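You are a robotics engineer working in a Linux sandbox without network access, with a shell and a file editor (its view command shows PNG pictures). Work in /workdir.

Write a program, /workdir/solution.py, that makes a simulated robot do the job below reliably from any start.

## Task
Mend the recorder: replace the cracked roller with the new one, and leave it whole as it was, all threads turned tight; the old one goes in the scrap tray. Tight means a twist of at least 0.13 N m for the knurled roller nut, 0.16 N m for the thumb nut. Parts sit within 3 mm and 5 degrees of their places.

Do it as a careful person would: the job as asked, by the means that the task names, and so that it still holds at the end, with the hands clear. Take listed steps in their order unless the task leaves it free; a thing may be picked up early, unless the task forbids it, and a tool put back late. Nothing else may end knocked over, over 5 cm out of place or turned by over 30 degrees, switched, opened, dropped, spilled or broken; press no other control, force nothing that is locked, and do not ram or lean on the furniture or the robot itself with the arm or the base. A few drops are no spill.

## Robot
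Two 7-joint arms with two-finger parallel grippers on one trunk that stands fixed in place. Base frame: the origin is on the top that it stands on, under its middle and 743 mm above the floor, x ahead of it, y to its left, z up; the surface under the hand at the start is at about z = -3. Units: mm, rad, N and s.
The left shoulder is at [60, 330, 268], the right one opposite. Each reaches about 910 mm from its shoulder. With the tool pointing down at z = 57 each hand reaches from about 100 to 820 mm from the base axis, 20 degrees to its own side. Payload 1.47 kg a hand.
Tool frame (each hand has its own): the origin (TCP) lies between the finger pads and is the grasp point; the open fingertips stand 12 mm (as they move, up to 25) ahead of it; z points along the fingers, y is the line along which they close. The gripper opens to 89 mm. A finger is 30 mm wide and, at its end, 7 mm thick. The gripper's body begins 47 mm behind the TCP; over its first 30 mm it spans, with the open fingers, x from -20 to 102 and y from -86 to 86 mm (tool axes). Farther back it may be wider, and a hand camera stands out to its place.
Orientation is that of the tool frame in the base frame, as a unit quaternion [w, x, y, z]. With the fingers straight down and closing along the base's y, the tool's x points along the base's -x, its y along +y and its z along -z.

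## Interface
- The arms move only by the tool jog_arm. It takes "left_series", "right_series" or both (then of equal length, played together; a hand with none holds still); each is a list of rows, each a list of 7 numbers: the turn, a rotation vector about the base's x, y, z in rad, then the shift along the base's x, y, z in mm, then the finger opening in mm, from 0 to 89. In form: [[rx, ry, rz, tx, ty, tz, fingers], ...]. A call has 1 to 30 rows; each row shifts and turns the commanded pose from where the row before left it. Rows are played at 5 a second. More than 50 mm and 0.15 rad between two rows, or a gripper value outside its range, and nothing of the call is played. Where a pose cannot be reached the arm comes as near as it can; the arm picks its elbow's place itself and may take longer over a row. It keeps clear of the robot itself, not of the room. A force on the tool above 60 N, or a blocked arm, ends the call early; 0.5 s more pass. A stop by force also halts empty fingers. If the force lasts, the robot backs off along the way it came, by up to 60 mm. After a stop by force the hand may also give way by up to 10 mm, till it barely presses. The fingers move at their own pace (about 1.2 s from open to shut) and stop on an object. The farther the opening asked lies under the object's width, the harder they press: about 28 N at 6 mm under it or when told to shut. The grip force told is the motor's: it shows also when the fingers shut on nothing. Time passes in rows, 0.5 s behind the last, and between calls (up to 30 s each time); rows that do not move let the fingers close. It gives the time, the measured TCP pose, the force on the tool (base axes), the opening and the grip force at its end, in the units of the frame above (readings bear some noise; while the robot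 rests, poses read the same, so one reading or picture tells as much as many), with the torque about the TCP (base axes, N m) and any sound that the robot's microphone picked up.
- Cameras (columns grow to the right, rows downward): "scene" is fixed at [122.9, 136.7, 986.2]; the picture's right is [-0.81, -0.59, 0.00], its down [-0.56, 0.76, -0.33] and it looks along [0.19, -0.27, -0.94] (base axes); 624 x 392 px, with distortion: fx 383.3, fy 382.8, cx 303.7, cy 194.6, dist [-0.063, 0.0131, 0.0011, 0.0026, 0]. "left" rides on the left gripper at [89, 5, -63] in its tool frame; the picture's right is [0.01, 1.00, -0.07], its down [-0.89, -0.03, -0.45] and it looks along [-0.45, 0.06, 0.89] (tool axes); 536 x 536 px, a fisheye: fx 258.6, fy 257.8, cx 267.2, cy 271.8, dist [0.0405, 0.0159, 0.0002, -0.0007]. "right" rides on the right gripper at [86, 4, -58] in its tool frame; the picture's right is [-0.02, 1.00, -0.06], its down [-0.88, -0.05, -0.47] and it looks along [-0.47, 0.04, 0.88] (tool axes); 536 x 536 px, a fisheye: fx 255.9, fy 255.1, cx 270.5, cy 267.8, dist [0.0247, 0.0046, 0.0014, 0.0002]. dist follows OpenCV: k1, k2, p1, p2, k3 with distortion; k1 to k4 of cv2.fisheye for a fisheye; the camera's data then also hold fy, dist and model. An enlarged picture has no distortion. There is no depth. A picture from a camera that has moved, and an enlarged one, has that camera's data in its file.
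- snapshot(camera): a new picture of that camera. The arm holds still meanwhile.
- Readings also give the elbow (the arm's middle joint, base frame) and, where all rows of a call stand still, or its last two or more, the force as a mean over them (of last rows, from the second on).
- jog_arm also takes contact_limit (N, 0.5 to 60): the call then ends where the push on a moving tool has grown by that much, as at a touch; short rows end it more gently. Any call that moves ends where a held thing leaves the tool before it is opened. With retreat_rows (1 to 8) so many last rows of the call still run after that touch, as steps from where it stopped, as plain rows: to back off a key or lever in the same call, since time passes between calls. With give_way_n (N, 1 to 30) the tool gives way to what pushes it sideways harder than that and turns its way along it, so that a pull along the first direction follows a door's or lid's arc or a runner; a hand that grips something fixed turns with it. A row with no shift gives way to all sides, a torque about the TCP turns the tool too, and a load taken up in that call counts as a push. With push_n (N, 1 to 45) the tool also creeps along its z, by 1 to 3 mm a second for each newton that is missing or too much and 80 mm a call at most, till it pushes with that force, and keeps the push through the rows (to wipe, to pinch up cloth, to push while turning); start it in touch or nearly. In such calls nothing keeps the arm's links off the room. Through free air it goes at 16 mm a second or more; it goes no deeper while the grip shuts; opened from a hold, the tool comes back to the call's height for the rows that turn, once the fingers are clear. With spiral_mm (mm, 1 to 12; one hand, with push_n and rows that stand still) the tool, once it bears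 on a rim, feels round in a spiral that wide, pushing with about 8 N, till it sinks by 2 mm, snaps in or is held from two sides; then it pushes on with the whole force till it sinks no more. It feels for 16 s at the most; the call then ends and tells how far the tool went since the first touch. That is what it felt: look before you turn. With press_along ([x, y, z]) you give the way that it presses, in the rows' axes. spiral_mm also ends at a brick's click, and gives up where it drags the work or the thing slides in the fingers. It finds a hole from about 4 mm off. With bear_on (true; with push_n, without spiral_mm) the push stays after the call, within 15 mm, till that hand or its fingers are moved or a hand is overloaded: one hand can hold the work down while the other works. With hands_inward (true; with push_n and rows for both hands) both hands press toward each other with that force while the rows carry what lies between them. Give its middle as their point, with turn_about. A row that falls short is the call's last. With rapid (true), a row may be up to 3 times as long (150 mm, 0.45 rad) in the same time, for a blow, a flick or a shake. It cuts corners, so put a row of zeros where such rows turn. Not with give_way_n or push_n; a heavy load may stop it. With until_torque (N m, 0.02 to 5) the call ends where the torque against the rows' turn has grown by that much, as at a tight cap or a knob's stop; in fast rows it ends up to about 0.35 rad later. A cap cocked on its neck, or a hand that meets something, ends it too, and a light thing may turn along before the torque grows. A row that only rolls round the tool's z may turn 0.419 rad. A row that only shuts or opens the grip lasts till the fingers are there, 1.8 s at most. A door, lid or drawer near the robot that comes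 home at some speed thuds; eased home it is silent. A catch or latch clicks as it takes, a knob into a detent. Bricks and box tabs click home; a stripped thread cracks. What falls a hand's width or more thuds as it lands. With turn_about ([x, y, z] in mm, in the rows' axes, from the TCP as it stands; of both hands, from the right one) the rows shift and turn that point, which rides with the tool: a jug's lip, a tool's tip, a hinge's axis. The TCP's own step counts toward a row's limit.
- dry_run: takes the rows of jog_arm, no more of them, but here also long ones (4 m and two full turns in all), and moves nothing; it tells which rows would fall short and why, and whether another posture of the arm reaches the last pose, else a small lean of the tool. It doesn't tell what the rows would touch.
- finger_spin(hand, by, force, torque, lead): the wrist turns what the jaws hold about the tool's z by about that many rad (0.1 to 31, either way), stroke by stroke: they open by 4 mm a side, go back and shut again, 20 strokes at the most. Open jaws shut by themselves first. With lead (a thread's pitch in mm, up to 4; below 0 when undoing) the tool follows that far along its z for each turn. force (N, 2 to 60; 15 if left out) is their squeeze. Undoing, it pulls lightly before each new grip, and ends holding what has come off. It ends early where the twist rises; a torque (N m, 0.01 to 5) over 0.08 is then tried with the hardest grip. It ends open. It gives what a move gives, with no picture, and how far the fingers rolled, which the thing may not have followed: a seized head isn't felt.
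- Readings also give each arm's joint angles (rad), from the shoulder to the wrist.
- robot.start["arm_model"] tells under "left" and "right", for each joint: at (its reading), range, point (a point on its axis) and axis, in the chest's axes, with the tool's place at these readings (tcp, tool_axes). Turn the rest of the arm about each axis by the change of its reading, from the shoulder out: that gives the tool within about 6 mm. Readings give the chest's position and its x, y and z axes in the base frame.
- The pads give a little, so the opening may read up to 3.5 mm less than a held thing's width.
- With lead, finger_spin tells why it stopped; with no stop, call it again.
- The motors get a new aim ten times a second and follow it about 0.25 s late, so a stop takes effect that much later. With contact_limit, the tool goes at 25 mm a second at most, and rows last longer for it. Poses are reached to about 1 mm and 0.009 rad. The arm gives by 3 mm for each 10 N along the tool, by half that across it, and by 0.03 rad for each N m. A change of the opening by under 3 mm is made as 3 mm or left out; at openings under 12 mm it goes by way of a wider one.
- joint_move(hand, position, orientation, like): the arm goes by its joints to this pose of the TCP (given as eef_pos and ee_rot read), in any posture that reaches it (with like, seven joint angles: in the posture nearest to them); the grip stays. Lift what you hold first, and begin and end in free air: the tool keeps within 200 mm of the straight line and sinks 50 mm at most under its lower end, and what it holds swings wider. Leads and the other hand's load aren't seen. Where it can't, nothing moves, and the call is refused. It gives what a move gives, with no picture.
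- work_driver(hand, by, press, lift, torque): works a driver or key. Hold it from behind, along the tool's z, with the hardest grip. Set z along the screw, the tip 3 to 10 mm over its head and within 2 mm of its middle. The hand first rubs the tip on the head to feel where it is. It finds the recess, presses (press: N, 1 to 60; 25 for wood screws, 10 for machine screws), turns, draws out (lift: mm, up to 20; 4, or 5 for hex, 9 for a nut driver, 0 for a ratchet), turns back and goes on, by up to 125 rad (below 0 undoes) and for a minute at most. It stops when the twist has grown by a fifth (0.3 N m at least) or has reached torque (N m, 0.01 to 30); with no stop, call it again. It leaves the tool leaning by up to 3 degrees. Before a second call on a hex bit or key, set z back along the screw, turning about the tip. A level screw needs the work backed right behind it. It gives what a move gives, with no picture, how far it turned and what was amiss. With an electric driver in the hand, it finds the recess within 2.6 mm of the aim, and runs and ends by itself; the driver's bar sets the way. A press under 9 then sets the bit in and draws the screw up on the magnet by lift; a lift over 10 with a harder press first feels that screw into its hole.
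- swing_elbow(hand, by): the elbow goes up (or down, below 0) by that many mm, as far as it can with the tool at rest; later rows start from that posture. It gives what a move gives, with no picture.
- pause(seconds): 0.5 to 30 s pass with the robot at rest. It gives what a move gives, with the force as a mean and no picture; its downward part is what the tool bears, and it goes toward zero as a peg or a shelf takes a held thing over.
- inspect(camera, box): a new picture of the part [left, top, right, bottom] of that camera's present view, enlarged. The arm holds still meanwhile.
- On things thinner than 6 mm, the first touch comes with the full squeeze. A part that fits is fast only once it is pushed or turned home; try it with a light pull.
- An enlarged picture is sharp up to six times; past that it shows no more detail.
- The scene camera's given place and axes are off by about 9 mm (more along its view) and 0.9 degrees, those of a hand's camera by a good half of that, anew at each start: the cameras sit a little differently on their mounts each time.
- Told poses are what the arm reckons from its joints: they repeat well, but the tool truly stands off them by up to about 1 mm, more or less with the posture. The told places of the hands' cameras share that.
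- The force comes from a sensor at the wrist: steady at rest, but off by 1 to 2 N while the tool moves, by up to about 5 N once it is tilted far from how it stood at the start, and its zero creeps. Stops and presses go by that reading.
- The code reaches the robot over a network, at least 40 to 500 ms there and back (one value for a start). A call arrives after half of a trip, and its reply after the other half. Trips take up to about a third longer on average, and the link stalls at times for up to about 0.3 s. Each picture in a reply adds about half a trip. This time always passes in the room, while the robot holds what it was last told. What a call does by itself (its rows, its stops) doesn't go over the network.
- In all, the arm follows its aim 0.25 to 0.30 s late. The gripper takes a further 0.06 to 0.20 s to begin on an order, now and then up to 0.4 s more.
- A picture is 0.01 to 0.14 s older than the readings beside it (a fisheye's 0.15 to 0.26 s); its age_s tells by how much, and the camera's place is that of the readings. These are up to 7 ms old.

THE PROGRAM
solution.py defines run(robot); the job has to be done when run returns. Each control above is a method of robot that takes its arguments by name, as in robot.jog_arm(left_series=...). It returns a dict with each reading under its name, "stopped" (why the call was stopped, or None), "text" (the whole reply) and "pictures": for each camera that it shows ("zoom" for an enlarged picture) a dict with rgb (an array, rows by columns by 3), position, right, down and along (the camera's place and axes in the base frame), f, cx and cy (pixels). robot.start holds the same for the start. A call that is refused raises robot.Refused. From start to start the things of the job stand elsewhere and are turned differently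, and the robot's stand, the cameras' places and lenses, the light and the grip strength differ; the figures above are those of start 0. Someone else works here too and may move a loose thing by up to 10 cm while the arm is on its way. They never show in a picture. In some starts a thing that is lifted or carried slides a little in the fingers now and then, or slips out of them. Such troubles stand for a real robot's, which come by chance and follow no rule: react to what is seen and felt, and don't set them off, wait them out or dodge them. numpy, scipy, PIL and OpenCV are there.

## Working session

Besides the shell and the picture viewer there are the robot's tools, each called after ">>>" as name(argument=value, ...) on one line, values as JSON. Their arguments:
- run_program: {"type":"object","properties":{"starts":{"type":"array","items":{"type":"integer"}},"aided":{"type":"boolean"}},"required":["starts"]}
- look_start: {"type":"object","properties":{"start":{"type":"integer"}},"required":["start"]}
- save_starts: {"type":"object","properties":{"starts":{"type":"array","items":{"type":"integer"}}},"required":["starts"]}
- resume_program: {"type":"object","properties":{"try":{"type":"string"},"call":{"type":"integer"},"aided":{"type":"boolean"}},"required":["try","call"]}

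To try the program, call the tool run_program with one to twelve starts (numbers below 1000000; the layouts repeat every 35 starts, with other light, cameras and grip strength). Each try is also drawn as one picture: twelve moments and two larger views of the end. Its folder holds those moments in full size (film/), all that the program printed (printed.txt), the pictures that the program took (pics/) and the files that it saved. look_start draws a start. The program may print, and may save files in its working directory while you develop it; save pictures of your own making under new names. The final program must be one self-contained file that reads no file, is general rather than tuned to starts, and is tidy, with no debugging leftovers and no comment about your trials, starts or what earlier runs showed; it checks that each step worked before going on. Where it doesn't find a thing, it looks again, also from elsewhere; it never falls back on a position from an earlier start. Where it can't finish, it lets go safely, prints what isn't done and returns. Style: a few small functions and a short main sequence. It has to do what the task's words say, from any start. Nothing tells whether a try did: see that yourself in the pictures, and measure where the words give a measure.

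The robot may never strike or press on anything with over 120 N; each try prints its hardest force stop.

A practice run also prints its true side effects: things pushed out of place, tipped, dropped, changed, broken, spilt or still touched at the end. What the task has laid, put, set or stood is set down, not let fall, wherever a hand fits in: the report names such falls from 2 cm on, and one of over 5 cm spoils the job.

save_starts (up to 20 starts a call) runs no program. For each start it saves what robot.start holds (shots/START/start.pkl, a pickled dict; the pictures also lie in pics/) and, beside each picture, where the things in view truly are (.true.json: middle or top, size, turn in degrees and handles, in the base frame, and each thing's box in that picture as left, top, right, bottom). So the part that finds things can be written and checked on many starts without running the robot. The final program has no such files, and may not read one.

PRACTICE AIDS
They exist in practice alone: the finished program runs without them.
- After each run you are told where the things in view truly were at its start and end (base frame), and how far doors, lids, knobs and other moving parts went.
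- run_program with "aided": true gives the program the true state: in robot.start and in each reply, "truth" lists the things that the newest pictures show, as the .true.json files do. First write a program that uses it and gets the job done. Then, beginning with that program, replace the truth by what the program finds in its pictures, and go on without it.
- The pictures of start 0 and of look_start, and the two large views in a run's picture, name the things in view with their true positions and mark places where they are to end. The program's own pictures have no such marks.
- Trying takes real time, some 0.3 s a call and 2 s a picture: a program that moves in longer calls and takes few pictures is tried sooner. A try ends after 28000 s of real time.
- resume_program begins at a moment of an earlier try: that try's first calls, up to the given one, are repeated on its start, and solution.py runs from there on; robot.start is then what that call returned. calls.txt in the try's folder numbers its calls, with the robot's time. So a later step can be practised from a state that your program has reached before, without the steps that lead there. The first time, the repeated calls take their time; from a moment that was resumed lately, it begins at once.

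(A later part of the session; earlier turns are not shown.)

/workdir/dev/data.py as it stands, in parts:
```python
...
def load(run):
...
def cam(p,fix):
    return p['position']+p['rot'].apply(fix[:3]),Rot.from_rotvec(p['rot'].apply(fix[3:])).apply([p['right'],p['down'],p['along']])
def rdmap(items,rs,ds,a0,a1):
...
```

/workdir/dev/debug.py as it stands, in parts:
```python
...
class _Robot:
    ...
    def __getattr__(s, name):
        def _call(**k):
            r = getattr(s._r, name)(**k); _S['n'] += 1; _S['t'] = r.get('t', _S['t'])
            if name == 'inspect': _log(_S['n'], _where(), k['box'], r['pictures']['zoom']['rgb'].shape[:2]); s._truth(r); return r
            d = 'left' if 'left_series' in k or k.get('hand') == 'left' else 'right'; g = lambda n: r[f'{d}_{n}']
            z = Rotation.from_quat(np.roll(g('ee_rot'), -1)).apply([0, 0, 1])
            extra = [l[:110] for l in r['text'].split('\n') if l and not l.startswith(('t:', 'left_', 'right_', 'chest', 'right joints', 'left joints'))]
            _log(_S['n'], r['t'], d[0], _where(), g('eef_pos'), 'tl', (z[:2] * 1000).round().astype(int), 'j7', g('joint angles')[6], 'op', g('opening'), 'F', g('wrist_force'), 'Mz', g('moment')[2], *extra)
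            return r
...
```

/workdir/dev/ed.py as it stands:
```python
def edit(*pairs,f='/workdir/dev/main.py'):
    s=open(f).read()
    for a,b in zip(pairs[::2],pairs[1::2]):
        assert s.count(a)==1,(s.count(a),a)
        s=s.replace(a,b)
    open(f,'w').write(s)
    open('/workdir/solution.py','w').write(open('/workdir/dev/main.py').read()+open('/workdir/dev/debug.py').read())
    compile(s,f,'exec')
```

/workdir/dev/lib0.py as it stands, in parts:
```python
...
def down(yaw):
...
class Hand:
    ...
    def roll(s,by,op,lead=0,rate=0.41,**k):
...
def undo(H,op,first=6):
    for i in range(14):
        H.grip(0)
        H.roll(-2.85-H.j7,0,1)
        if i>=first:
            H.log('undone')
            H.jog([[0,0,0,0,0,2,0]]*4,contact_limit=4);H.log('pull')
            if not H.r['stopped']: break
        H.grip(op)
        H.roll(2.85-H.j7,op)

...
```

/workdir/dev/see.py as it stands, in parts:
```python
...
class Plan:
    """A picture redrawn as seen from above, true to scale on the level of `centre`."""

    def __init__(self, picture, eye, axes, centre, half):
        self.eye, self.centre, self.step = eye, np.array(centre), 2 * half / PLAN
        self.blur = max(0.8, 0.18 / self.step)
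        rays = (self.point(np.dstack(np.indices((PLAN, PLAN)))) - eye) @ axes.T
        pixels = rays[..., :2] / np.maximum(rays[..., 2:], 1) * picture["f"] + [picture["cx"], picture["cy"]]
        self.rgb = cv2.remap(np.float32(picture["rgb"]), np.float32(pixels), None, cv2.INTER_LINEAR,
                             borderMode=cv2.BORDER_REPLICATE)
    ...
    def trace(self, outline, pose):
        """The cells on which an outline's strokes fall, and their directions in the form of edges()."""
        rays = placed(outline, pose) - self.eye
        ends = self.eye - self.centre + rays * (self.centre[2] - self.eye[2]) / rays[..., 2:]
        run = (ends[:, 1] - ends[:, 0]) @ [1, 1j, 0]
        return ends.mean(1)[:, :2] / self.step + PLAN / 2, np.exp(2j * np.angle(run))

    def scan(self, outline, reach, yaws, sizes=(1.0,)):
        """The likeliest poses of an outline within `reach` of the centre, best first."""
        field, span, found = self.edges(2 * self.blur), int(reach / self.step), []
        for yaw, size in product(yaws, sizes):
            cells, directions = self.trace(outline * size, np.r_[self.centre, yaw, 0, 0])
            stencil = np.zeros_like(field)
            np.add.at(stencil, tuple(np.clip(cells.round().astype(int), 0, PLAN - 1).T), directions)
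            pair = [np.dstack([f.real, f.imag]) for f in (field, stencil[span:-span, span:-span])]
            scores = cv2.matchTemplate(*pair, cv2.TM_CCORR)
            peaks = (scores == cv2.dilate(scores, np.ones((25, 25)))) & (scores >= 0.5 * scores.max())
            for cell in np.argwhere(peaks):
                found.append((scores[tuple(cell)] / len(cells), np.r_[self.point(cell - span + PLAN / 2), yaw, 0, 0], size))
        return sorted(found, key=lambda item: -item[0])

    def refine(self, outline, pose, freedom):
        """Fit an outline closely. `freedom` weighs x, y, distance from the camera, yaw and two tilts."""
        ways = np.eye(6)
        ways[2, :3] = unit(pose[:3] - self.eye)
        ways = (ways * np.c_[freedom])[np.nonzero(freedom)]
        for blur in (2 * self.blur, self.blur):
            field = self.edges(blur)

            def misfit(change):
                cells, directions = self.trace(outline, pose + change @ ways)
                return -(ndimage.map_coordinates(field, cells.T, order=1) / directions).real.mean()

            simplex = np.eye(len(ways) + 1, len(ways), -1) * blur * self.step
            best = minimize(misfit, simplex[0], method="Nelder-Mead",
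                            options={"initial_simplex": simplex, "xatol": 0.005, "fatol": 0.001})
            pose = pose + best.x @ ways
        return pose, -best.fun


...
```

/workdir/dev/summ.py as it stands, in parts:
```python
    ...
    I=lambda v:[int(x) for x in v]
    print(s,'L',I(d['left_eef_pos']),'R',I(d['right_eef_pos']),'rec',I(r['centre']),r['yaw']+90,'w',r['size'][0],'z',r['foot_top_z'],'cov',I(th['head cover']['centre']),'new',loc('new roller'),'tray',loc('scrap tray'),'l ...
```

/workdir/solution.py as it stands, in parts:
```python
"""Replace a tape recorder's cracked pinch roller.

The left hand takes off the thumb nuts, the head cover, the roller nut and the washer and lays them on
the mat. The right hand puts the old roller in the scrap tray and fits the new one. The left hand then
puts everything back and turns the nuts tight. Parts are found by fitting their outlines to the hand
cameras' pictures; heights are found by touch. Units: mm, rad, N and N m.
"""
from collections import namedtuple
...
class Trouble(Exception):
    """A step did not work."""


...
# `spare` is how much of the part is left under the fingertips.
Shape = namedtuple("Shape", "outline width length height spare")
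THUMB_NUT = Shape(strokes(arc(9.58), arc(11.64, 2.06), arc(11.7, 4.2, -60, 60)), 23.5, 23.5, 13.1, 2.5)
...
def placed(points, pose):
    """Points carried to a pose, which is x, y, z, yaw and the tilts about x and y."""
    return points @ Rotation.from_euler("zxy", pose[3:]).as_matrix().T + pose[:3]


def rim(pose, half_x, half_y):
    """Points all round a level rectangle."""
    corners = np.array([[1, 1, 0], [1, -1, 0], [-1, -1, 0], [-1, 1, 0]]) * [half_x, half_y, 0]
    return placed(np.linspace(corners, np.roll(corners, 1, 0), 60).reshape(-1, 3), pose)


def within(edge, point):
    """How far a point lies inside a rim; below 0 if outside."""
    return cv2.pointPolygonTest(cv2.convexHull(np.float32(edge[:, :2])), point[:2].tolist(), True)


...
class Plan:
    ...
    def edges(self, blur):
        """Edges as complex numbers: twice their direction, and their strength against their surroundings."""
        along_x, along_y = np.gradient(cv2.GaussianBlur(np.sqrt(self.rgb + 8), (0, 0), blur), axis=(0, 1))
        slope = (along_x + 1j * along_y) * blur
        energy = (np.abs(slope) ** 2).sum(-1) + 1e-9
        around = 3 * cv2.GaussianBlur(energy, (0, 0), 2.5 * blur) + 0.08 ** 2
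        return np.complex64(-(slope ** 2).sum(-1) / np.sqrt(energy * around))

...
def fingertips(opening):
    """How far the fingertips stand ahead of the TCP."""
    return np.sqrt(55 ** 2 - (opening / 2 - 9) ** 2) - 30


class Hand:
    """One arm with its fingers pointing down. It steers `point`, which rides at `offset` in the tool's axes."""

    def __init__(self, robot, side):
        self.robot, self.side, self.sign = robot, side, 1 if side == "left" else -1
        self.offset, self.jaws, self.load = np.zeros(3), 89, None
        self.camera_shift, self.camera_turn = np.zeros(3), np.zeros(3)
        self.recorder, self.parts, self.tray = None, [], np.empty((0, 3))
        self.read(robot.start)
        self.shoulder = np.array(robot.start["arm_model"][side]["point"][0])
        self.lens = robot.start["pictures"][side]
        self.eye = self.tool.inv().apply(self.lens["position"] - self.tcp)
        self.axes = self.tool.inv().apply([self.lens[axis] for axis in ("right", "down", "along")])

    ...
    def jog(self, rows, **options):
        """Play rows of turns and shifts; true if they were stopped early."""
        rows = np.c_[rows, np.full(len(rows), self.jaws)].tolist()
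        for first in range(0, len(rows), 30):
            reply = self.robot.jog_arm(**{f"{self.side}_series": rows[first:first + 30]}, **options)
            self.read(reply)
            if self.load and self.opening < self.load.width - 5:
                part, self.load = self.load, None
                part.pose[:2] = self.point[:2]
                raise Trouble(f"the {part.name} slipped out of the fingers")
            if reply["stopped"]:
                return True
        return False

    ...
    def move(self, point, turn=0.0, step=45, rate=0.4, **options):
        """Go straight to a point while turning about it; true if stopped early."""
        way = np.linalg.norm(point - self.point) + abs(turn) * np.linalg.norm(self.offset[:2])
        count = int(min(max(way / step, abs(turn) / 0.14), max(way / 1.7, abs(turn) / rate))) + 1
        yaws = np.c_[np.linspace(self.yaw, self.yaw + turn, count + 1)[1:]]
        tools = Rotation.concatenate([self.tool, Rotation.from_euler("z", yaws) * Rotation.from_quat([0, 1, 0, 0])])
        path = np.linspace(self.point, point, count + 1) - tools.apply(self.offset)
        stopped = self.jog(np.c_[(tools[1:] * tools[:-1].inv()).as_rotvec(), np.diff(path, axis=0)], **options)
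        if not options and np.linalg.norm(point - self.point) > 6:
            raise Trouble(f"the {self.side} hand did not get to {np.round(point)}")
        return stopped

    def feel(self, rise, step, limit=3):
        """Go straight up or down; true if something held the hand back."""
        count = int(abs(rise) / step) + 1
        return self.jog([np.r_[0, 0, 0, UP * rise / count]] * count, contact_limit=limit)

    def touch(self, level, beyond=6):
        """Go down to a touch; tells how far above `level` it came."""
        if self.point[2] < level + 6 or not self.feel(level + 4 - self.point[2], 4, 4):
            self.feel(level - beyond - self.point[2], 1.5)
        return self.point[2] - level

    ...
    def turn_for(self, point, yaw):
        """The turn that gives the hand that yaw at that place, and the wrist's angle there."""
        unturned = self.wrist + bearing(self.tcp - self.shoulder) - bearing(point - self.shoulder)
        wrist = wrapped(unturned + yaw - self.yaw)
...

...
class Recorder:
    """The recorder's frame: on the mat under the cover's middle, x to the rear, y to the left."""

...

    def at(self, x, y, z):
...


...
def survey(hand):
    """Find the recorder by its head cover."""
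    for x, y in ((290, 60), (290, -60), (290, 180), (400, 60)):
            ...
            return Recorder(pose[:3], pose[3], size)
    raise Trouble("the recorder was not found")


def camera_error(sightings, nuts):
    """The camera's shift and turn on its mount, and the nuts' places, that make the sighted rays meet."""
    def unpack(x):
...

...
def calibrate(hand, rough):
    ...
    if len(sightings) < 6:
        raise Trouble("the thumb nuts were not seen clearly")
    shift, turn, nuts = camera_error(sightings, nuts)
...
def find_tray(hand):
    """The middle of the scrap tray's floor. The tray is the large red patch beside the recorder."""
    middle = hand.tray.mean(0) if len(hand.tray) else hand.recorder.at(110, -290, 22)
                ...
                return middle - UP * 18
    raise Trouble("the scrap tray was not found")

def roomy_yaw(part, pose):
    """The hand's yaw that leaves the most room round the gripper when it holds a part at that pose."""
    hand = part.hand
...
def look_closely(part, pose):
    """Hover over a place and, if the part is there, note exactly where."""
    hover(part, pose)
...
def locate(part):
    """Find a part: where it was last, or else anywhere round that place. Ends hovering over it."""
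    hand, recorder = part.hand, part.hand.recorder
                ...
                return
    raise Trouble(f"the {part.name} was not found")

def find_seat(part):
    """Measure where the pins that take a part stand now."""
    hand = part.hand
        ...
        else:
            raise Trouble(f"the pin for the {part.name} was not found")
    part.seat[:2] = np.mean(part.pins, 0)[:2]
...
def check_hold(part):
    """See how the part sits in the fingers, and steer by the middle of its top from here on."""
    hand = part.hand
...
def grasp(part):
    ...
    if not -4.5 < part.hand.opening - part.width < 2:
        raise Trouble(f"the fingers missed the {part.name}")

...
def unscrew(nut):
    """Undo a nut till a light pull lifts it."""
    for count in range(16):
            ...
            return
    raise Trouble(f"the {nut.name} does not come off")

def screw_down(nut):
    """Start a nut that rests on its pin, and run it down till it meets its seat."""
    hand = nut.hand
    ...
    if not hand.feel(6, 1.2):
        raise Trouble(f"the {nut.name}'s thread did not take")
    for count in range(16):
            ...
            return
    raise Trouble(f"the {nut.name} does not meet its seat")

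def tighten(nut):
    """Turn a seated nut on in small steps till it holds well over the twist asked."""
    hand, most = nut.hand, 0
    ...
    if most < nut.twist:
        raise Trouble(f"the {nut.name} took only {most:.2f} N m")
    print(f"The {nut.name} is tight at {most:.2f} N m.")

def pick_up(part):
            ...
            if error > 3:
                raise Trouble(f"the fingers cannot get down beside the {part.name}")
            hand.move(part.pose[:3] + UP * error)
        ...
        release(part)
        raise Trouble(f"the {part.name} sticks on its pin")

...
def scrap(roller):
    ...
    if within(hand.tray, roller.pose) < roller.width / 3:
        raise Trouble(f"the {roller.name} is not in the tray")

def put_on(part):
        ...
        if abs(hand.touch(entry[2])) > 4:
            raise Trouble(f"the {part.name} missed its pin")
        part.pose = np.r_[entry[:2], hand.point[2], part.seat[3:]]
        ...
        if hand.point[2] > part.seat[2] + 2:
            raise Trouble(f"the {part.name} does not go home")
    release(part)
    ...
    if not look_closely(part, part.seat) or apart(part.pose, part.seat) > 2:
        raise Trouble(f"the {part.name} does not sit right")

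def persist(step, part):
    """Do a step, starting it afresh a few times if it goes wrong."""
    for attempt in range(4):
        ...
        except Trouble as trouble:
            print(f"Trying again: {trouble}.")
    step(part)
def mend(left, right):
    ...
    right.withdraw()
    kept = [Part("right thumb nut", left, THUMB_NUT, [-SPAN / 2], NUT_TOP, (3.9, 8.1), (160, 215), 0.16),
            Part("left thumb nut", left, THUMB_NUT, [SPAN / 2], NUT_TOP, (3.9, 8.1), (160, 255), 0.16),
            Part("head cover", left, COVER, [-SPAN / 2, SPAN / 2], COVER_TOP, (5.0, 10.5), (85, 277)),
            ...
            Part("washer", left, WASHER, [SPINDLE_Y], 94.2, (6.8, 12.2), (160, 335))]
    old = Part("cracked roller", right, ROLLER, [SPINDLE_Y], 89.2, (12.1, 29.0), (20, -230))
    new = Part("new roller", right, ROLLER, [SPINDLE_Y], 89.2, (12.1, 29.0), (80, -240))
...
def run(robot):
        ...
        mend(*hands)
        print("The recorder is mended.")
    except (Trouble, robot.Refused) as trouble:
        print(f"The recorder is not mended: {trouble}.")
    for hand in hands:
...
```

```bash
cd /workdir; cp dev/main.py dev/main_v1.py; cat > dev/main.py <<'E'
"""Replace a tape recorder's cracked pinch roller.

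The left hand takes off the thumb nuts, the head cover, the roller nut and the washer and lays them on
the mat. The right hand puts the old roller in the scrap tray and fits the new one. The left hand then
puts everything back and turns the nuts tight. Parts are found by fitting their outlines to the hand
cameras' pictures; heights are found by touch. Units: mm, rad, N and N m.
"""
from collections import namedtuple
from itertools import product

import cv2
import numpy as np
from scipy import ndimage
from scipy.optimize import least_squares, minimize
from scipy.spatial.transform import Rotation

UP = np.array([0.0, 0.0, 1.0])
PLAN = 480       # cells along each side of a plan view
MATCH = 0.42     # least score of an outline that counts as found
SWEEP = 2.9      # the wrist is used up to this angle either way
PITCH = 1.0      # of all three threads
HOVER = 22       # gap under the fingertips for a close look


class Trouble(Exception):
    """A step did not work."""


# ---------------------------------------------------------------- shapes

def arc(radius, depth=0.0, start=-180, end=180, step=10):
    angles = np.radians(np.arange(start, end + 1, step))
    return np.c_[radius * np.cos(angles), radius * np.sin(angles), np.full(len(angles), -depth)]


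def mirrored(start, end, count):
    """A line and its images across the x and y axes."""
    return [np.linspace(start, end, count + 1) * [x, y, 1] for x in (1, -1) for y in (1, -1)]


def strokes(*curves):
    return np.concatenate([np.stack([curve[:-1], curve[1:]], 1) for curve in curves])


# Sizes hold for a recorder with its posts SPAN apart and are scaled to the one that is found.
# Outlines count from the middle of the top, and round ones have their x toward the camera.
# `spare` is how much of the part is left under the fingertips. Heights count from the mat.
Shape = namedtuple("Shape", "outline width length height spare")
THUMB_NUT = Shape(strokes(arc(9.58), arc(11.64, 2.06), arc(11.7, 4.2, -60, 60)), 23.3, 23.3, 13.1, 2.5)
ROLLER_NUT = Shape(strokes(arc(7.6), arc(9.65, 2.05)), 19.2, 19.2, 11.1, 2.5)
WASHER = Shape(strokes(arc(13.6, 0.55, 90, 270), arc(13.6, 4.55, -90, 90), arc(4.1, step=20)), 27.3, 27.3, 5.0, 1.2)
ROLLER = Shape(strokes(arc(16.18, 0.6, 90, 270), arc(16.1, 17.2, -80, 80), arc(6.83, 0.4)), 32.3, 32.3, 17.2, 4.0)
COVER = Shape(strokes(*mirrored([27.1, 0, 0], [27.1, 86, 0], 7), *mirrored([0, 86.3, 0], [27, 86.3, 0], 7),
                      *mirrored([13.1, 0, 0], [13.1, 52, 0], 3)), 54.5, 173.0, 27.0, 8.0)
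PIN = strokes(arc(1.97, step=20), arc(3.05, 1.5, 60, 300, 20), *mirrored([0, 3, -1.5], [0, 3, -6.5], 3))
SPAN, SPINDLE_Y = 145.0, -30.1
NUT_TOP, STUD_TOP, COVER_TOP, SPINDLE_TOP, REEL_TOP, DECK_TOP = 129.0, 124.0, 115.9, 100.7, 82.0, 67.0


def unit(vector):
    return vector / np.linalg.norm(vector)


def bearing(vector):
    return np.arctan2(vector[1], vector[0])


def apart(a, b):
    return np.linalg.norm(a[:2] - b[:2])


def wrapped(angle):
    return (angle + np.pi) % (2 * np.pi) - np.pi


def placed(points, pose):
    """Points carried to a pose, which is x, y, z, yaw and the tilts about x and y."""
    return points @ Rotation.from_euler("zxy", pose[3:]).as_matrix().T + pose[:3]


def on_level(eye, points, level):
    """Where the rays from an eye through points meet a level."""
    rays = points - eye
    return eye + rays * (level - eye[2]) / rays[..., 2:]


def rim(pose, half_x, half_y):
    """Points all round a level rectangle."""
    corners = np.array([[1, 1, 0], [1, -1, 0], [-1, -1, 0], [-1, 1, 0]]) * [half_x, half_y, 0]
    return placed(np.linspace(corners, np.roll(corners, 1, 0), 60).reshape(-1, 3), pose)


def within(edge, point):
    """How far a point lies inside a rim; below 0 if outside."""
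    return cv2.pointPolygonTest(cv2.convexHull(np.float32(edge[:, :2])), point[:2].tolist(), True)


# ---------------------------------------------------------------- seeing

class Plan:
    """A picture redrawn as seen from above, true to scale on the level of `centre`."""

    def __init__(self, picture, eye, axes, centre, half):
        self.eye, self.centre, self.step = eye, np.array(centre), 2 * half / PLAN
        self.blur = max(0.8, 0.18 / self.step)
        rays = (self.point(np.dstack(np.indices((PLAN, PLAN)))) - eye) @ axes.T
        pixels = rays[..., :2] / np.maximum(rays[..., 2:], 1) * picture["f"] + [picture["cx"], picture["cy"]]
        self.rgb = cv2.remap(np.float32(picture["rgb"]), np.float32(pixels - 0.5), None, cv2.INTER_LINEAR,
                             borderMode=cv2.BORDER_REPLICATE)

    def point(self, cells):
        return self.centre + (np.asarray(cells) - PLAN / 2) * self.step @ np.eye(3)[:2]

    def edges(self, blur):
        """Edges as complex numbers: twice their direction, and their strength against their surroundings."""
        along_x, along_y = np.gradient(cv2.GaussianBlur(np.sqrt(self.rgb + 8), (0, 0), blur), axis=(0, 1))
        slope = (along_x + 1j * along_y) * blur
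        energy = (np.abs(slope) ** 2).sum(-1) + 1e-9
        around = 3 * cv2.GaussianBlur(energy, (0, 0), 2.5 * blur) + 0.08 ** 2
        return np.complex64(-(slope ** 2).sum(-1) / np.sqrt(energy * around))

    def trace(self, outline, pose):
        """The cells on which an outline's strokes fall, and their directions in the form of edges()."""
        ends = on_level(self.eye, placed(outline, pose), self.centre[2]) - self.centre
        return ends.mean(1)[:, :2] / self.step + PLAN / 2, np.exp(2j * np.angle((ends[:, 1] - ends[:, 0]) @ [1, 1j, 0]))

    def scan(self, outline, reach, yaws, lifts):
        """The likeliest poses of an outline within `reach` of the centre, best first."""
        field, span, found = self.edges(2 * self.blur), int(reach / self.step), []
        for yaw, level in product(yaws, self.centre[2] + np.array(lifts)):
            cells, directions = self.trace(outline, np.r_[on_level(self.eye, self.centre, level), yaw, 0, 0])
            stencil = np.zeros_like(field)
            np.add.at(stencil, tuple(np.clip(cells.round().astype(int), 0, PLAN - 1).T), directions)
            pair = [np.dstack([f.real, f.imag]) for f in (field, stencil[span:-span, span:-span])]
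            scores = cv2.matchTemplate(*pair, cv2.TM_CCORR) / len(cells)
            for i, j in np.argwhere((scores == cv2.dilate(scores, np.ones((25, 25)))) & (scores > MATCH / 2)):
                top = on_level(self.eye, self.point(np.r_[i, j] - span + PLAN / 2), level)
                found.append((scores[i, j], np.r_[top, yaw, 0, 0]))
        return [pose for score, pose in sorted(found, key=lambda item: -item[0])]

    def refine(self, outline, pose, freedom):
        """An outline's best pose near a guess, and its score. `freedom` tells if its yaw and tilts may change."""
        ways = np.diag(np.r_[1, 1, 0, np.array(freedom) / outline.max()])
        ways[2, :3] = (pose[:3] - self.eye) / outline.max()
        ways = ways[ways.any(1)]

        def misfit(change):
            cells, directions = self.trace(outline, pose + change @ ways)
            return -(ndimage.map_coordinates(field, cells.T, order=1) / directions).real.mean()

        for blur in (2 * self.blur, self.blur):
            field, simplex = self.edges(blur), np.eye(len(ways) + 1, len(ways), -1) * blur * self.step
            best = minimize(misfit, simplex[0], method="Nelder-Mead",
                            options={"initial_simplex": simplex, "xatol": 0.005, "fatol": 0.001})
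            pose = pose + best.x @ ways
        return pose, -best.fun


def scout(hand, outline, near, reach, yaws=None, lifts=(0,)):
    """Take a plan round a point and scan it, at those yaws (none for round things) and heights over the point."""
    yaws = [bearing(hand.eye - near)] if yaws is None else yaws
    highest = on_level(hand.eye, near, near[2] + max(lifts))
    points = on_level(hand.eye, np.vstack([placed(outline[:, 0], np.r_[highest, yaw, 0, 0]) for yaw in yaws]), near[2])
    plan = hand.look(near, np.vstack([points + [x, y, 0] for x, y in product((-reach - 1, reach + 1), repeat=2)]))
    return plan, plan.scan(outline, reach, yaws, lifts)


def spot(hand, outline, near, reach, yaws=None, lifts=(0,), tilted=False):
    """The pose of an outline near a point, or None if it isn't seen there."""
    plan, guesses = scout(hand, outline, near, reach, yaws, lifts)
    pose, score = plan.refine(outline, guesses[0], (yaws is not None, tilted, tilted)) if guesses else (None, 0)
    return pose if score >= MATCH else None


# ---------------------------------------------------------------- moving

def fingertips(opening):
    """How far the fingertips stand ahead of the TCP."""
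    return np.sqrt(55 ** 2 - (opening / 2 - 9) ** 2) - 30


class Hand:
    """One arm with its fingers pointing down. It steers `point`, which rides at `offset` in the tool's axes."""

    def __init__(self, robot, side):
        self.robot, self.side, self.sign = robot, side, 1 if side == "left" else -1
        self.offset, self.jaws, self.load = np.zeros(3), 89, None
        self.recorder, self.parts, self.tray = None, [], np.empty((0, 3))
        self.read(robot.start)
        self.aim, self.aim_tool = self.tcp, self.tool
        self.shoulder = np.array(robot.start["arm_model"][side]["point"][0])
        self.lens = robot.start["pictures"][side]
        self.mount = self.tool.inv().apply(self.lens["position"] - self.tcp)
        self.axes = self.tool.inv().apply([self.lens[axis] for axis in ("right", "down", "along")])
        self.camera_shift, self.camera_turn = np.zeros(3), np.zeros(3)

    def read(self, reply):
        names = ("eef_pos", "ee_rot", "opening", "moment", "joint angles")
        self.tcp, quaternion, self.opening, moment, joints = (np.array(reply[f"{self.side}_{n}"]) for n in names)
        self.tool = Rotation.from_quat(np.roll(quaternion, -1))
        self.wrist, self.twist = self.sign * joints[6], moment[2]

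    @property
    def point(self):
        return self.tcp + self.tool.apply(self.offset)

    @property
    def eye(self):
        return self.tcp + self.tool.apply(self.mount + self.camera_shift)

    @property
    def yaw(self):
        return bearing(self.aim_tool.apply([-1, 0, 0]))

    def jog(self, rows, **options):
        """Play rows of turns and shifts, keeping track of the commanded pose; true if they were stopped early."""
        for batch in np.array_split(np.c_[rows, np.full(len(rows), self.jaws)], (len(rows) + 29) // 30):
            reply = self.robot.jog_arm(**{f"{self.side}_series": batch.tolist()}, **options)
            self.read(reply)
            for row in batch:
                self.aim, self.aim_tool = self.aim + row[3:6], Rotation.from_rotvec(row[:3]) * self.aim_tool
            if reply["stopped"] and "contact_limit" in options:
                self.aim[2] = self.tcp[2]
            elif reply["stopped"] or "out of reach" in reply["text"]:
                self.aim, self.aim_tool = self.tcp, self.tool
            if self.load and self.opening < self.load.width - 5:
                part, self.load = self.load, None
                part.pose[:2], part.lost = self.point[:2], True
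                raise Trouble(f"the {part.name} slipped out of the fingers")
            if reply["stopped"]:
                return True
        return False

    def grip(self, opening):
        self.jaws = opening
        self.jog(np.zeros((1, 6)))

    def steer(self, point, turn=0.0, step=45, rate=0.4, **options):
        """Go straight to a point while turning about it; true if stopped early."""
        start = self.aim + self.aim_tool.apply(self.offset)
        way = np.linalg.norm(point - start) + abs(turn) * np.linalg.norm(self.offset[:2])
        count = int(min(max(way / step, abs(turn) / 0.14), max(way / 1.5, abs(turn) / rate))) + 1
        yaws = np.c_[np.linspace(self.yaw, self.yaw + turn, count + 1)[1:]]
        tools = Rotation.concatenate([self.aim_tool, Rotation.from_euler("z", yaws) * Rotation.from_quat([0, 1, 0, 0])])
        path = np.linspace(start, point, count + 1) - tools.apply(self.offset)
        return self.jog(np.c_[(tools[1:] * tools[:-1].inv()).as_rotvec(), np.diff(path, axis=0)], **options)

    def move(self, point, turn=0.0, **options):
        """Steer through free air. The next move makes good part of the error that is left."""
        stopped = self.steer(point, turn, **options)
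        self.aim = (self.aim + self.tcp) / 2
        self.aim_tool = Rotation.concatenate([self.aim_tool, self.tool]).mean([3, 1])
        if stopped or np.linalg.norm(point - self.point) > 6:
            raise Trouble(f"the {self.side} hand did not get to {np.round(point)}")

    def settle(self, point):
        """Come down gently and exactly on a point."""
        self.move(point + UP * 3, step=5, contact_limit=4)
        for attempt in range(4):
            self.move(point, step=5, contact_limit=4)
            if apart(point, self.point) < 0.4 and abs(point - self.point)[2] < 0.6:
                break

    def feel(self, rise, step, limit=3):
        """Go straight up or down; true if something held the hand back."""
        count = int(abs(rise) / step) + 1
        return self.jog([np.r_[0, 0, 0, UP * rise / count]] * count, contact_limit=limit)

    def touch(self, level, beyond=6):
        """Go down to a touch; tells how far above `level` it came."""
        if self.point[2] < level + 8 or not self.feel(level + 4 - self.point[2], 4, 4):
            self.feel(level - beyond - self.point[2], 1.5)
        return self.point[2] - level

    def turn_for(self, point, yaw):
        """The turn that gives the hand that yaw at that place, and the wrist's angle there."""
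        unturned = self.wrist + bearing(self.tcp - self.shoulder) - bearing(point - self.shoulder)
        wrist = wrapped(unturned + yaw - self.yaw)
        return wrist - unturned, wrist

    def travel(self, point, yaw):
        """Go up, across and down; for more than a short step, up till the recorder is cleared."""
        level = point[2]
        if self.recorder and (apart(point, self.point) > 8 or abs(self.turn_for(point, yaw)[0]) > 0.2):
            level = max(level, self.recorder.at(0, 0, NUT_TOP)[2] + 45)
        if self.point[2] < level - 3:
            self.move(np.r_[self.point[:2], level])
        self.move(np.r_[point[:2], level], self.turn_for(point, yaw)[0])
        if point[2] < level:
            self.move(point)

    def withdraw(self):
        self.travel(np.array([360, 400 * self.sign, 330]), self.sign * np.pi / 2)

    def look(self, centre, points):
        """A plan round `centre`, made from an enlarged picture that takes in those points."""
        rays = self.tool.inv().apply(points - self.eye) @ self.axes.T
        sideways = np.linalg.norm(rays[:, :2], axis=1, keepdims=True)
        pixels = rays[:, :2] / sideways * np.arctan2(sideways, rays[:, 2:]) * self.lens["f"]
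        pixels = np.clip(pixels + [self.lens["cx"], self.lens["cy"]], 8, len(self.lens["rgb"]) - 8)
        box = np.r_[pixels.min(0) - 8, pixels.max(0) + 8].astype(int).tolist()
        picture = self.robot.inspect(camera=self.side, box=box)["pictures"]["zoom"]
        axes = Rotation.from_rotvec(self.tool.apply(self.camera_turn)).apply(
            [picture[axis] for axis in ("right", "down", "along")])
        eye = picture["position"] + self.tool.apply(self.camera_shift)
        return Plan(picture, eye, axes, centre, abs(points - centre).max())


# ---------------------------------------------------------------- the recorder and its parts

class Recorder:
    """The recorder's frame: on the mat under the cover's middle, x to the rear, y to the left."""

    def __init__(self, cover_top, yaw, scale):
        self.yaw, self.scale = yaw, scale
        self.pose = np.r_[cover_top - UP * COVER_TOP * scale, yaw, 0, 0]
        self.case = rim(np.r_[self.at(52, 0, REEL_TOP), yaw, 0, 0], 136 * scale, 162 * scale)

    def at(self, x, y, z):
        return placed(np.array([x, y, z]) * self.scale, self.pose)


class Part:
    """A part, the hand that works it, the y of its pins, its top's height on them, and where it is laid aside."""

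    def __init__(self, name, hand, shape, pins, top, rest, twist=0.0):
        recorder = hand.recorder
        self.name, self.hand, self.twist, self.round = name, hand, twist, shape.width == shape.length
        self.outline, self.width, self.length, self.height, self.spare = (size * recorder.scale for size in shape)
        self.pins = [recorder.at(0, y, SPINDLE_TOP if y == SPINDLE_Y else STUD_TOP) for y in pins]
        self.seat = np.r_[recorder.at(0, np.mean(pins), top), recorder.yaw, 0, 0]
        self.rest = np.r_[recorder.at(*rest, shape.height), recorder.yaw, 0, 0]
        self.pose, self.lost = self.seat.copy(), False
        self.open = self.width + (9 if self.round else 14)
        self.offset = np.array([0, 0, fingertips(self.width) + self.spare - self.height])
        hand.parts.append(self)

    def on_pin(self):
        return apart(self.pose, self.seat) < 8

    def yaws(self, yaw, degrees):
        return None if self.round else yaw + np.radians(np.arange(-degrees, degrees + 1, 1.5))


def survey(hand):
    """Find the recorder by its head cover."""
    for x, y in ((290, 60), (290, -60), (290, 180), (400, 60)):
        near = np.array([x, y, COVER_TOP + 8])
        hand.travel(near + [60, 0, 215], 0)
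        seen = spot(hand, COVER.outline, near, 110, np.radians(np.arange(-30, 31, 1.5)), range(-48, 43, 6))
        if seen is not None:
            top = on_level(hand.eye, seen[:3], near[2])
            return Recorder(top, seen[3], (hand.eye[2] - top[2]) / (hand.eye[2] - seen[2]))
    raise Trouble("the recorder was not found")


def camera_error(sightings, nuts):
    """The camera's shift and turn on its mount, and the nuts' places, that make the sighted rays meet."""
    def unpack(x):
        return x[:3], x[3:6] / 500, np.c_[x[6:].reshape(2, 2), nuts[:, 2]]

    def misses(x):
        shift, turn, tops = unpack(x)
        return np.concatenate([x[:6] / 50] + [
            np.cross(tops[i] - eye - tool.apply(shift), Rotation.from_rotvec(tool.apply(turn)).apply(ray))
            for i, eye, tool, ray in sightings])

    return unpack(least_squares(misses, np.r_[np.zeros(6), nuts[:, :2].ravel()], loss="soft_l1", f_scale=0.15).x)


def calibrate(hand, rough):
    """Sight the thumb nuts from several sides and touch one: that fixes the hand's camera and the recorder."""
    nuts, sightings = np.array([rough.at(0, y, NUT_TOP) for y in (-SPAN / 2, SPAN / 2)]), []
    for over, quarter in ((1, 0), (1, 1), (1, 2), (0, 2), (0, 1), (0, 0)):
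        hand.travel(nuts[over] + UP * 85, rough.yaw + hand.sign * quarter * np.pi / 2)
        for i, nut in enumerate(nuts):
            seen = spot(hand, THUMB_NUT.outline * rough.scale, nut, 30, lifts=range(-32, 29, 4))
            if seen is not None:
                sightings.append((i, hand.eye, hand.tool, unit(seen[:3] - hand.eye)))
    if len(sightings) < 8:
        raise Trouble("the thumb nuts were not seen clearly")
    shift, turn, nuts = camera_error(sightings, nuts)
    hand.jaws = 0
    hand.move(nuts[0] + UP * (fingertips(0) + 30), step=5)
    lift = UP * (hand.touch(nuts[0, 2] + fingertips(0) + 15, 40) + 15)
    hand.camera_shift, hand.camera_turn = shift - lift, turn
    scale = apart(*nuts) / SPAN
    hand.recorder = Recorder(nuts.mean(0) + lift - UP * THUMB_NUT.height * scale,
                             bearing(nuts[1] - nuts[0]) - np.pi / 2, scale)
    hand.withdraw()


def overlook(hand, point, attempt):
    """Put the camera high over a point, at another place for each attempt."""
    hand.travel(np.r_[point[0] + (0, -50, 40)[attempt], point[1] + 60 * hand.sign, 250], hand.sign * np.pi / 2)


def find_tray(hand):
    """The middle of the scrap tray's floor. The tray is the large red patch beside the recorder."""
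    middle = hand.tray.mean(0) if len(hand.tray) else hand.recorder.at(130, -290, 22)
    for attempt in (0, 0, 1, 2):
        overlook(hand, middle, attempt)
        plan = hand.look(middle, rim(np.r_[middle, 0, 0, 0], 170, 170))
        red, green, _ = np.moveaxis(plan.rgb, -1, 0)
        labels, _ = ndimage.label(ndimage.binary_closing(red > 2.4 * green + 15, iterations=3))
        patch = np.argwhere(labels == 1 + np.bincount(labels.ravel(), minlength=2)[1:].argmax())
        if len(patch) * plan.step ** 2 > 1500:
            centre, size, angle = cv2.minAreaRect(np.float32(plan.point(patch)[:, :2]))
            middle, last = np.r_[centre, middle[2]], middle
            if apart(middle, last) < 50 and 55 < min(size) <= max(size) < 135:
                hand.tray = rim(np.r_[middle, np.radians(angle), 0, 0], size[0] / 2 - 2, size[1] / 2 - 2)
                return middle - UP * 18
    raise Trouble("the scrap tray was not found")


def roomy_yaw(part, pose):
    """The hand's yaw that leaves the most room round the gripper when it holds a part at that pose."""
    hand, half, square = part.hand, part.open / 2, pose[3] - np.pi / 2
    others = [rim(p.pose, p.width / 2, p.length / 2) for p in hand.parts if not (p is part or p.lost or p.on_pin())]
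    leaflet = np.linspace(hand.recorder.at(235, -40, 250), hand.recorder.at(235, -480, 250), 80)
    things = np.vstack([hand.recorder.case, hand.tray, leaflet, *others]) - pose[:3] + UP * (part.height - part.spare)
    # From each height over the fingertips on, the gripper spans that far back, forth and to either side.
    tiers = ((-2, -15, 15, half + 9), (10, -15, 15, half + 13), (25, -17, 17, half + 20),
             (44, -20, 20, half + 35), (66, -22, 115, 86))

    def merit(yaw):
        x, y, z = Rotation.from_euler("z", np.pi - yaw).apply(things).T
        room = min(np.maximum(np.maximum(back - x, x - forth), abs(y) - side)[z > height].min(initial=10)
                   for height, back, forth, side in tiers)
        return room - abs(wrapped(yaw - square)) - 99 * (abs(hand.turn_for(pose[:3], yaw)[1]) > SWEEP)

    step = 10 if part.round and apart(pose, part.seat) > 8 else 180
    return max(square + np.radians(np.arange(0, 360, step)), key=merit)


def hover(part, pose):
    part.hand.travel(pose[:3] + UP * (HOVER + max(part.height - part.spare, 10)), roomy_yaw(part, pose))


def look_closely(part, pose):
    """Hover over a place and, if the part is there, note exactly where."""
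    hover(part, pose)
    seen = spot(part.hand, part.outline, pose[:3], 10, part.yaws(pose[3], 6), (-4, 0, 4, 8))
    part.lost = seen is None
    if not part.lost:
        level = pose[2] if abs(seen[2] - pose[2]) < 2.5 else seen[2]
        part.pose = np.r_[on_level(part.hand.eye, seen[:3], level), (part.seat if part.round else seen)[3:]]
    return not part.lost


def search(part, attempt):
    """Places on the mat or on the recorder, round where the part was last, at which it seems to lie."""
    hand, recorder = part.hand, part.hand.recorder
    near = np.r_[part.pose[:2], part.rest[2]]
    overlook(hand, near, attempt)
    lifts = np.array([-10, 0, DECK_TOP, REEL_TOP, COVER_TOP][:5 if part.round else 2]) * recorder.scale
    taken, guesses = [p.pose for p in hand.parts if not (p is part or p.lost)], []
    for guess in scout(hand, part.outline, near, 130, part.yaws(0, 90), lifts)[1]:
        supported = (within(recorder.case, guess) > 0) == (guess[2] > near[2] + 20)
        if supported and all(apart(guess, other) > 10 for other in taken + guesses):
            guesses.append(guess)
    seen = [spot(hand, part.outline, g[:3], 5, part.yaws(g[3], 3), (-8, 0, 8)) for g in guesses[:4]]
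    return [pose for pose in seen if pose is not None]


def locate(part):
    """Find a part: where it was last, or else anywhere round that place. Ends hovering over it."""
    part.hand.offset, part.hand.jaws = part.offset, part.open
    if (part.on_pin() or not part.lost) and look_closely(part, part.seat if part.on_pin() else part.pose):
        return
    if not any(look_closely(part, pose) for attempt in range(3) for pose in search(part, attempt)):
        raise Trouble(f"the {part.name} was not found")


def find_seat(part):
    """Measure where the pins that take a part stand now."""
    hand = part.hand
    hand.offset, hand.jaws = part.offset, part.open
    for pin in part.pins:
        for yaw in (-np.pi / 2, 0, np.pi):
            hand.travel(pin + UP * (HOVER + part.height + 5), hand.recorder.yaw + yaw)
            seen = spot(hand, PIN * hand.recorder.scale, pin, 7)
            if seen is not None:
                pin[:] = on_level(hand.eye, seen[:3], pin[2])
                break
        else:
            raise Trouble(f"the pin for the {part.name} was not found")
    part.seat[:2] = np.mean(part.pins, 0)[:2]
    if not part.round:
        part.seat[3] = bearing(part.pins[1] - part.pins[0]) - np.pi / 2


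def check_hold(part):
    """See how the part sits in the fingers, and steer by the middle of its top from here on."""
    hand = part.hand
    seen = spot(hand, part.outline, hand.point, 14, part.yaws(hand.yaw + np.pi / 2, 0), range(-12, 9, 2), True)
    if seen is None or np.hypot(*seen[4:]) > np.radians(4 if part.round else 2):
        raise Trouble(f"the {part.name} sits askew in the fingers")
    hand.offset = hand.tool.inv().apply(seen[:3] - hand.tcp)


# ---------------------------------------------------------------- handling

def grasp(part):
    part.hand.grip(0)
    if not -4.5 < part.hand.opening - part.width < 2.5:
        release(part)
        raise Trouble(f"the fingers missed the {part.name}")


def release(part):
    part.hand.load, part.hand.offset = None, part.offset
    if part.hand.jaws != part.open:
        part.hand.grip(part.open)


def stroke(nut, turn, **options):
    """Turn a gripped nut and follow its thread; true if stopped early."""
    nut.pose[2] += PITCH * turn / (2 * np.pi)
    return nut.hand.steer(nut.pose[:3], turn, **options)


def regrip(nut, wrist):
    """Let go of a nut, swing the wrist to that angle and grip again; tells the twist read with open fingers."""
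    release(nut)
    nut.hand.move(nut.pose[:3], wrist - nut.hand.wrist)
    idle = nut.hand.twist
    grasp(nut)
    return idle


def unscrew(nut):
    """Undo a nut till a light pull lifts it."""
    for count in range(16):
        regrip(nut, -SWEEP)
        stroke(nut, SWEEP - nut.hand.wrist)
        if nut.pose[2] > nut.seat[2] + 3.5 and not nut.hand.feel(6, 1.2):
            return
    release(nut)
    raise Trouble(f"the {nut.name} does not come off")


def screw_down(nut):
    """Start a nut that rests on its pin, and run it down till it meets its seat."""
    hand = nut.hand
    hand.offset = hand.offset - UP * 1.5
    hand.steer(nut.pose[:3])
    stroke(nut, -SWEEP - hand.wrist)
    if not hand.feel(6, 1.2):
        raise Trouble(f"the {nut.name}'s thread did not take")
    for count in range(16):
        nut.pose[2] = max(nut.pose[2], nut.seat[2] + PITCH / 2)
        regrip(nut, SWEEP)
        if stroke(nut, -SWEEP - hand.wrist, rate=0.4 if nut.pose[2] > nut.seat[2] + 3 else 0.2, until_torque=0.06):
            return
    raise Trouble(f"the {nut.name} does not meet its seat")


def tighten(nut):
    """Turn a seated nut on in small steps till it holds well over the twist asked."""
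    hand, most = nut.hand, 0
    idle = regrip(nut, SWEEP)
    for count in range(24):
        stroke(nut, -0.05)
        most = max(most, hand.twist - idle)
        if most >= 1.45 * nut.twist:
            break
    release(nut)
    if most < nut.twist:
        raise Trouble(f"the {nut.name} took only {most:.2f} N m")
    print(f"The {nut.name} is tight at {most:.2f} N m.")


def pick_up(part):
    """Take a part from wherever it is, and lift it off its pin if it is on one."""
    hand = part.hand
    if not hand.load:
        locate(part)
        if not part.on_pin():
            hand.move(part.pose[:3] + UP * (part.height + 8))
            error = hand.touch(part.pose[2] - part.spare + fingertips(part.open) - fingertips(part.width))
            if error > 3.5:
                raise Trouble(f"the fingers cannot get down beside the {part.name}")
            hand.move(part.pose[:3] + UP * error)
        else:
            hand.settle(part.pose[:3])
        unscrew(part) if part.twist and part.on_pin() else grasp(part)
        hand.load = part
    clear = part.pins[0][2] + part.height + 5 - hand.point[2]
    if apart(hand.point, part.seat) < 10 and clear > 2 and hand.feel(clear, 3, 8):
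        release(part)
        raise Trouble(f"the {part.name} sticks on its pin")


def set_down(part, pose):
    """Lower the held part till it stands, let go, and see that it stays."""
    hover(part, pose)
    if part.hand.touch(pose[2], 15) > 3 + part.height / 2:
        raise Trouble(f"something lies where the {part.name} should go")
    part.pose = pose.copy()
    release(part)
    locate(part)


def take_off(part):
    pick_up(part)
    set_down(part, part.rest)


def scrap(roller):
    hand = roller.hand
    floor = find_tray(hand)
    pick_up(roller)
    set_down(roller, np.r_[floor + UP * roller.height, roller.seat[3:]])
    find_tray(hand)
    if within(hand.tray, roller.pose) < roller.width / 3:
        raise Trouble(f"the {roller.name} is not in the tray")


def put_on(part):
    hand = part.hand
    if hand.load or part.on_pin():
        take_off(part)
    find_seat(part)
    pick_up(part)
    entry = np.r_[part.seat[:2], part.pins[0][2] + part.height]
    hand.travel(entry + UP * HOVER, roomy_yaw(part, part.seat))
    if part.twist:
        hand.move(entry + UP * HOVER, SWEEP - hand.wrist)
    check_hold(part)
    hand.settle(entry + UP * 3)
    if part.twist:
        if abs(hand.touch(entry[2])) > 4:
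            raise Trouble(f"the {part.name} missed its pin")
        part.pose = np.r_[entry[:2], hand.point[2], part.seat[3:]]
        screw_down(part)
        tighten(part)
    else:
        hand.feel(part.seat[2] - 4 - hand.point[2], 2, 4)
        if hand.point[2] > part.seat[2] + 3:
            hand.jog(np.zeros((5, 6)), push_n=6, spiral_mm=4)
        if hand.point[2] > part.seat[2] + 3.5:
            raise Trouble(f"the {part.name} does not go home")
    release(part)
    part.pose = part.seat.copy()
    if not look_closely(part, part.seat) or np.linalg.norm((part.pose - part.seat)[:3]) > 2.4:
        raise Trouble(f"the {part.name} does not sit right")


def persist(step, part):
    """Do a step, starting it afresh a few times if it goes wrong."""
    for attempt in range(4):
        try:
            return step(part)
        except (Trouble, part.hand.robot.Refused) as trouble:
            print(f"Trying again: {trouble}.")
    step(part)


def mend(left, right):
    right.withdraw()
    calibrate(left, survey(left))
    calibrate(right, left.recorder)
    kept = [Part("right thumb nut", left, THUMB_NUT, [-SPAN / 2], NUT_TOP, (160, 215), 0.16),
            Part("left thumb nut", left, THUMB_NUT, [SPAN / 2], NUT_TOP, (160, 255), 0.16),
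            Part("head cover", left, COVER, [-SPAN / 2, SPAN / 2], COVER_TOP, (85, 277)),
            Part("roller nut", left, ROLLER_NUT, [SPINDLE_Y], 105.3, (160, 295), 0.13),
            Part("washer", left, WASHER, [SPINDLE_Y], 94.2, (160, 335))]
    old = Part("cracked roller", right, ROLLER, [SPINDLE_Y], 89.2, (20, -230))
    new = Part("new roller", right, ROLLER, [SPINDLE_Y], 89.2, (80, -240))
    new.pose, new.lost = new.rest.copy(), True
    for part in kept:
        persist(take_off, part)
    left.withdraw()
    persist(scrap, old)
    persist(put_on, new)
    right.withdraw()
    for part in reversed(kept):
        persist(put_on, part)


def run(robot):
    hands = Hand(robot, "left"), Hand(robot, "right")
    try:
        mend(*hands)
        print("The recorder is mended.")
    except (Trouble, robot.Refused) as trouble:
        print(f"The recorder is not mended: {trouble}.")
    for hand in hands:
        hand.withdraw()
E
python3 - <<'E'
import sys;sys.path.insert(0,'/workdir/dev')
from ed import edit
edit()
E
cat > dev/fake.py <<'E'
"""Kinematic stand-in that checks the code paths and the rows' limits (no pictures)."""
import sys,pickle,numpy as np;sys.path.insert(0,'/workdir/dev')
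import main
from scipy.spatial.transform import Rotation as R
class Robot:
    class Refused(Exception):pass
    def __init__(s):
        s.start=pickle.load(open('/workdir/shots/0/start.pkl','rb'));s.r=dict(s.start);s.n=0;s.w=20
    def jog_arm(s,**k):
        d='left' if 'left_series' in k else 'right';rows=np.array(k[d+'_series']);r=s.r=dict(s.r);s.n+=1
        assert 1<=len(rows)<=30
        for row in rows:
            a,b=np.linalg.norm(row[:3]),np.linalg.norm(row[3:6]);assert (a<=.15 and b<=50) or (a<=.419 and b<=2.2),row
            r[d+'_eef_pos']=np.array(r[d+'_eef_pos'])+row[3:6];r[d+'_ee_rot']=np.roll((R.from_rotvec(row[:3])*R.from_quat(np.roll(r[d+'_ee_rot'],-1))).as_quat(),1)
            j=list(r[d+'_joint angles']);j[6]+=row[2]*(1 if d=='left' else -1);r[d+'_joint angles']=j
        f=sys._getframe(1);names=[];part=None
        while f: names.append(f.f_code.co_name);part=part or f.f_locals.get('part');f=f.f_back
        r[d+'_opening']=rows[-1,6] or (part.width if part else 0);r['stopped']=None;r['text']=''
        r[d+'_moment']=[0,0,.3 if 'tighten' in names and 'stroke' in names else 0]
        if 'touch' in names and k.get('contact_limit')==3: r[d+'_eef_pos'][2]+={'calibrate':25,'set_down':15}.get(names[names.index('touch')+1],6);r['stopped']='x'
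        if 'screw_down' in names and ('feel' in names or 'until_torque' in k): r['stopped']='x'
        return r
    def inspect(s,camera,box):
        r=s.r;t=R.from_quat(np.roll(r[camera+'_ee_rot'],-1));assert 0<=min(box) and max(box)<=536
        return dict(pictures=dict(zoom=dict(rgb=np.random.randint(0,255,(536,536,3),np.uint8),f=500,cx=268,cy=268,position=r[camera+'_eef_pos']+t.apply([89,0,-60]),right=t.apply([0,1,0]),down=t.apply([-.89,0,-.45]),along=t.apply([-.45,0,.89]))))
sp=main.spot
def spot(hand,outline,near,reach,yaws=None,lifts=(0,),tilted=False):
    pl,g=main.scout(hand,outline,near,reach,None if yaws is None else yaws[:2],lifts[:2]);p=np.r_[near,0 if yaws is None else np.mean(yaws),0,0]
    pl.refine(outline,p,(yaws is not None,tilted,tilted));return p
main.spot=spot
se=main.search
main.search=lambda part,a:(se(part,a),[part.pose])[1]
def ft(hand):
    m=hand.recorder.at(160,-300,22);main.overlook(hand,m,0);hand.tray=main.rim(np.r_[m,0,0,0],50,35);return m-[0,0,18]
main.find_tray=ft
r=Robot();main.run(r);print(r.n)
E
python3 dev/fake.py
```

```text
The roller nut is tight at 0.30 N m.
The left thumb nut is tight at 0.30 N m.
The right thumb nut is tight at 0.30 N m.
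The recorder is mended.
326
```

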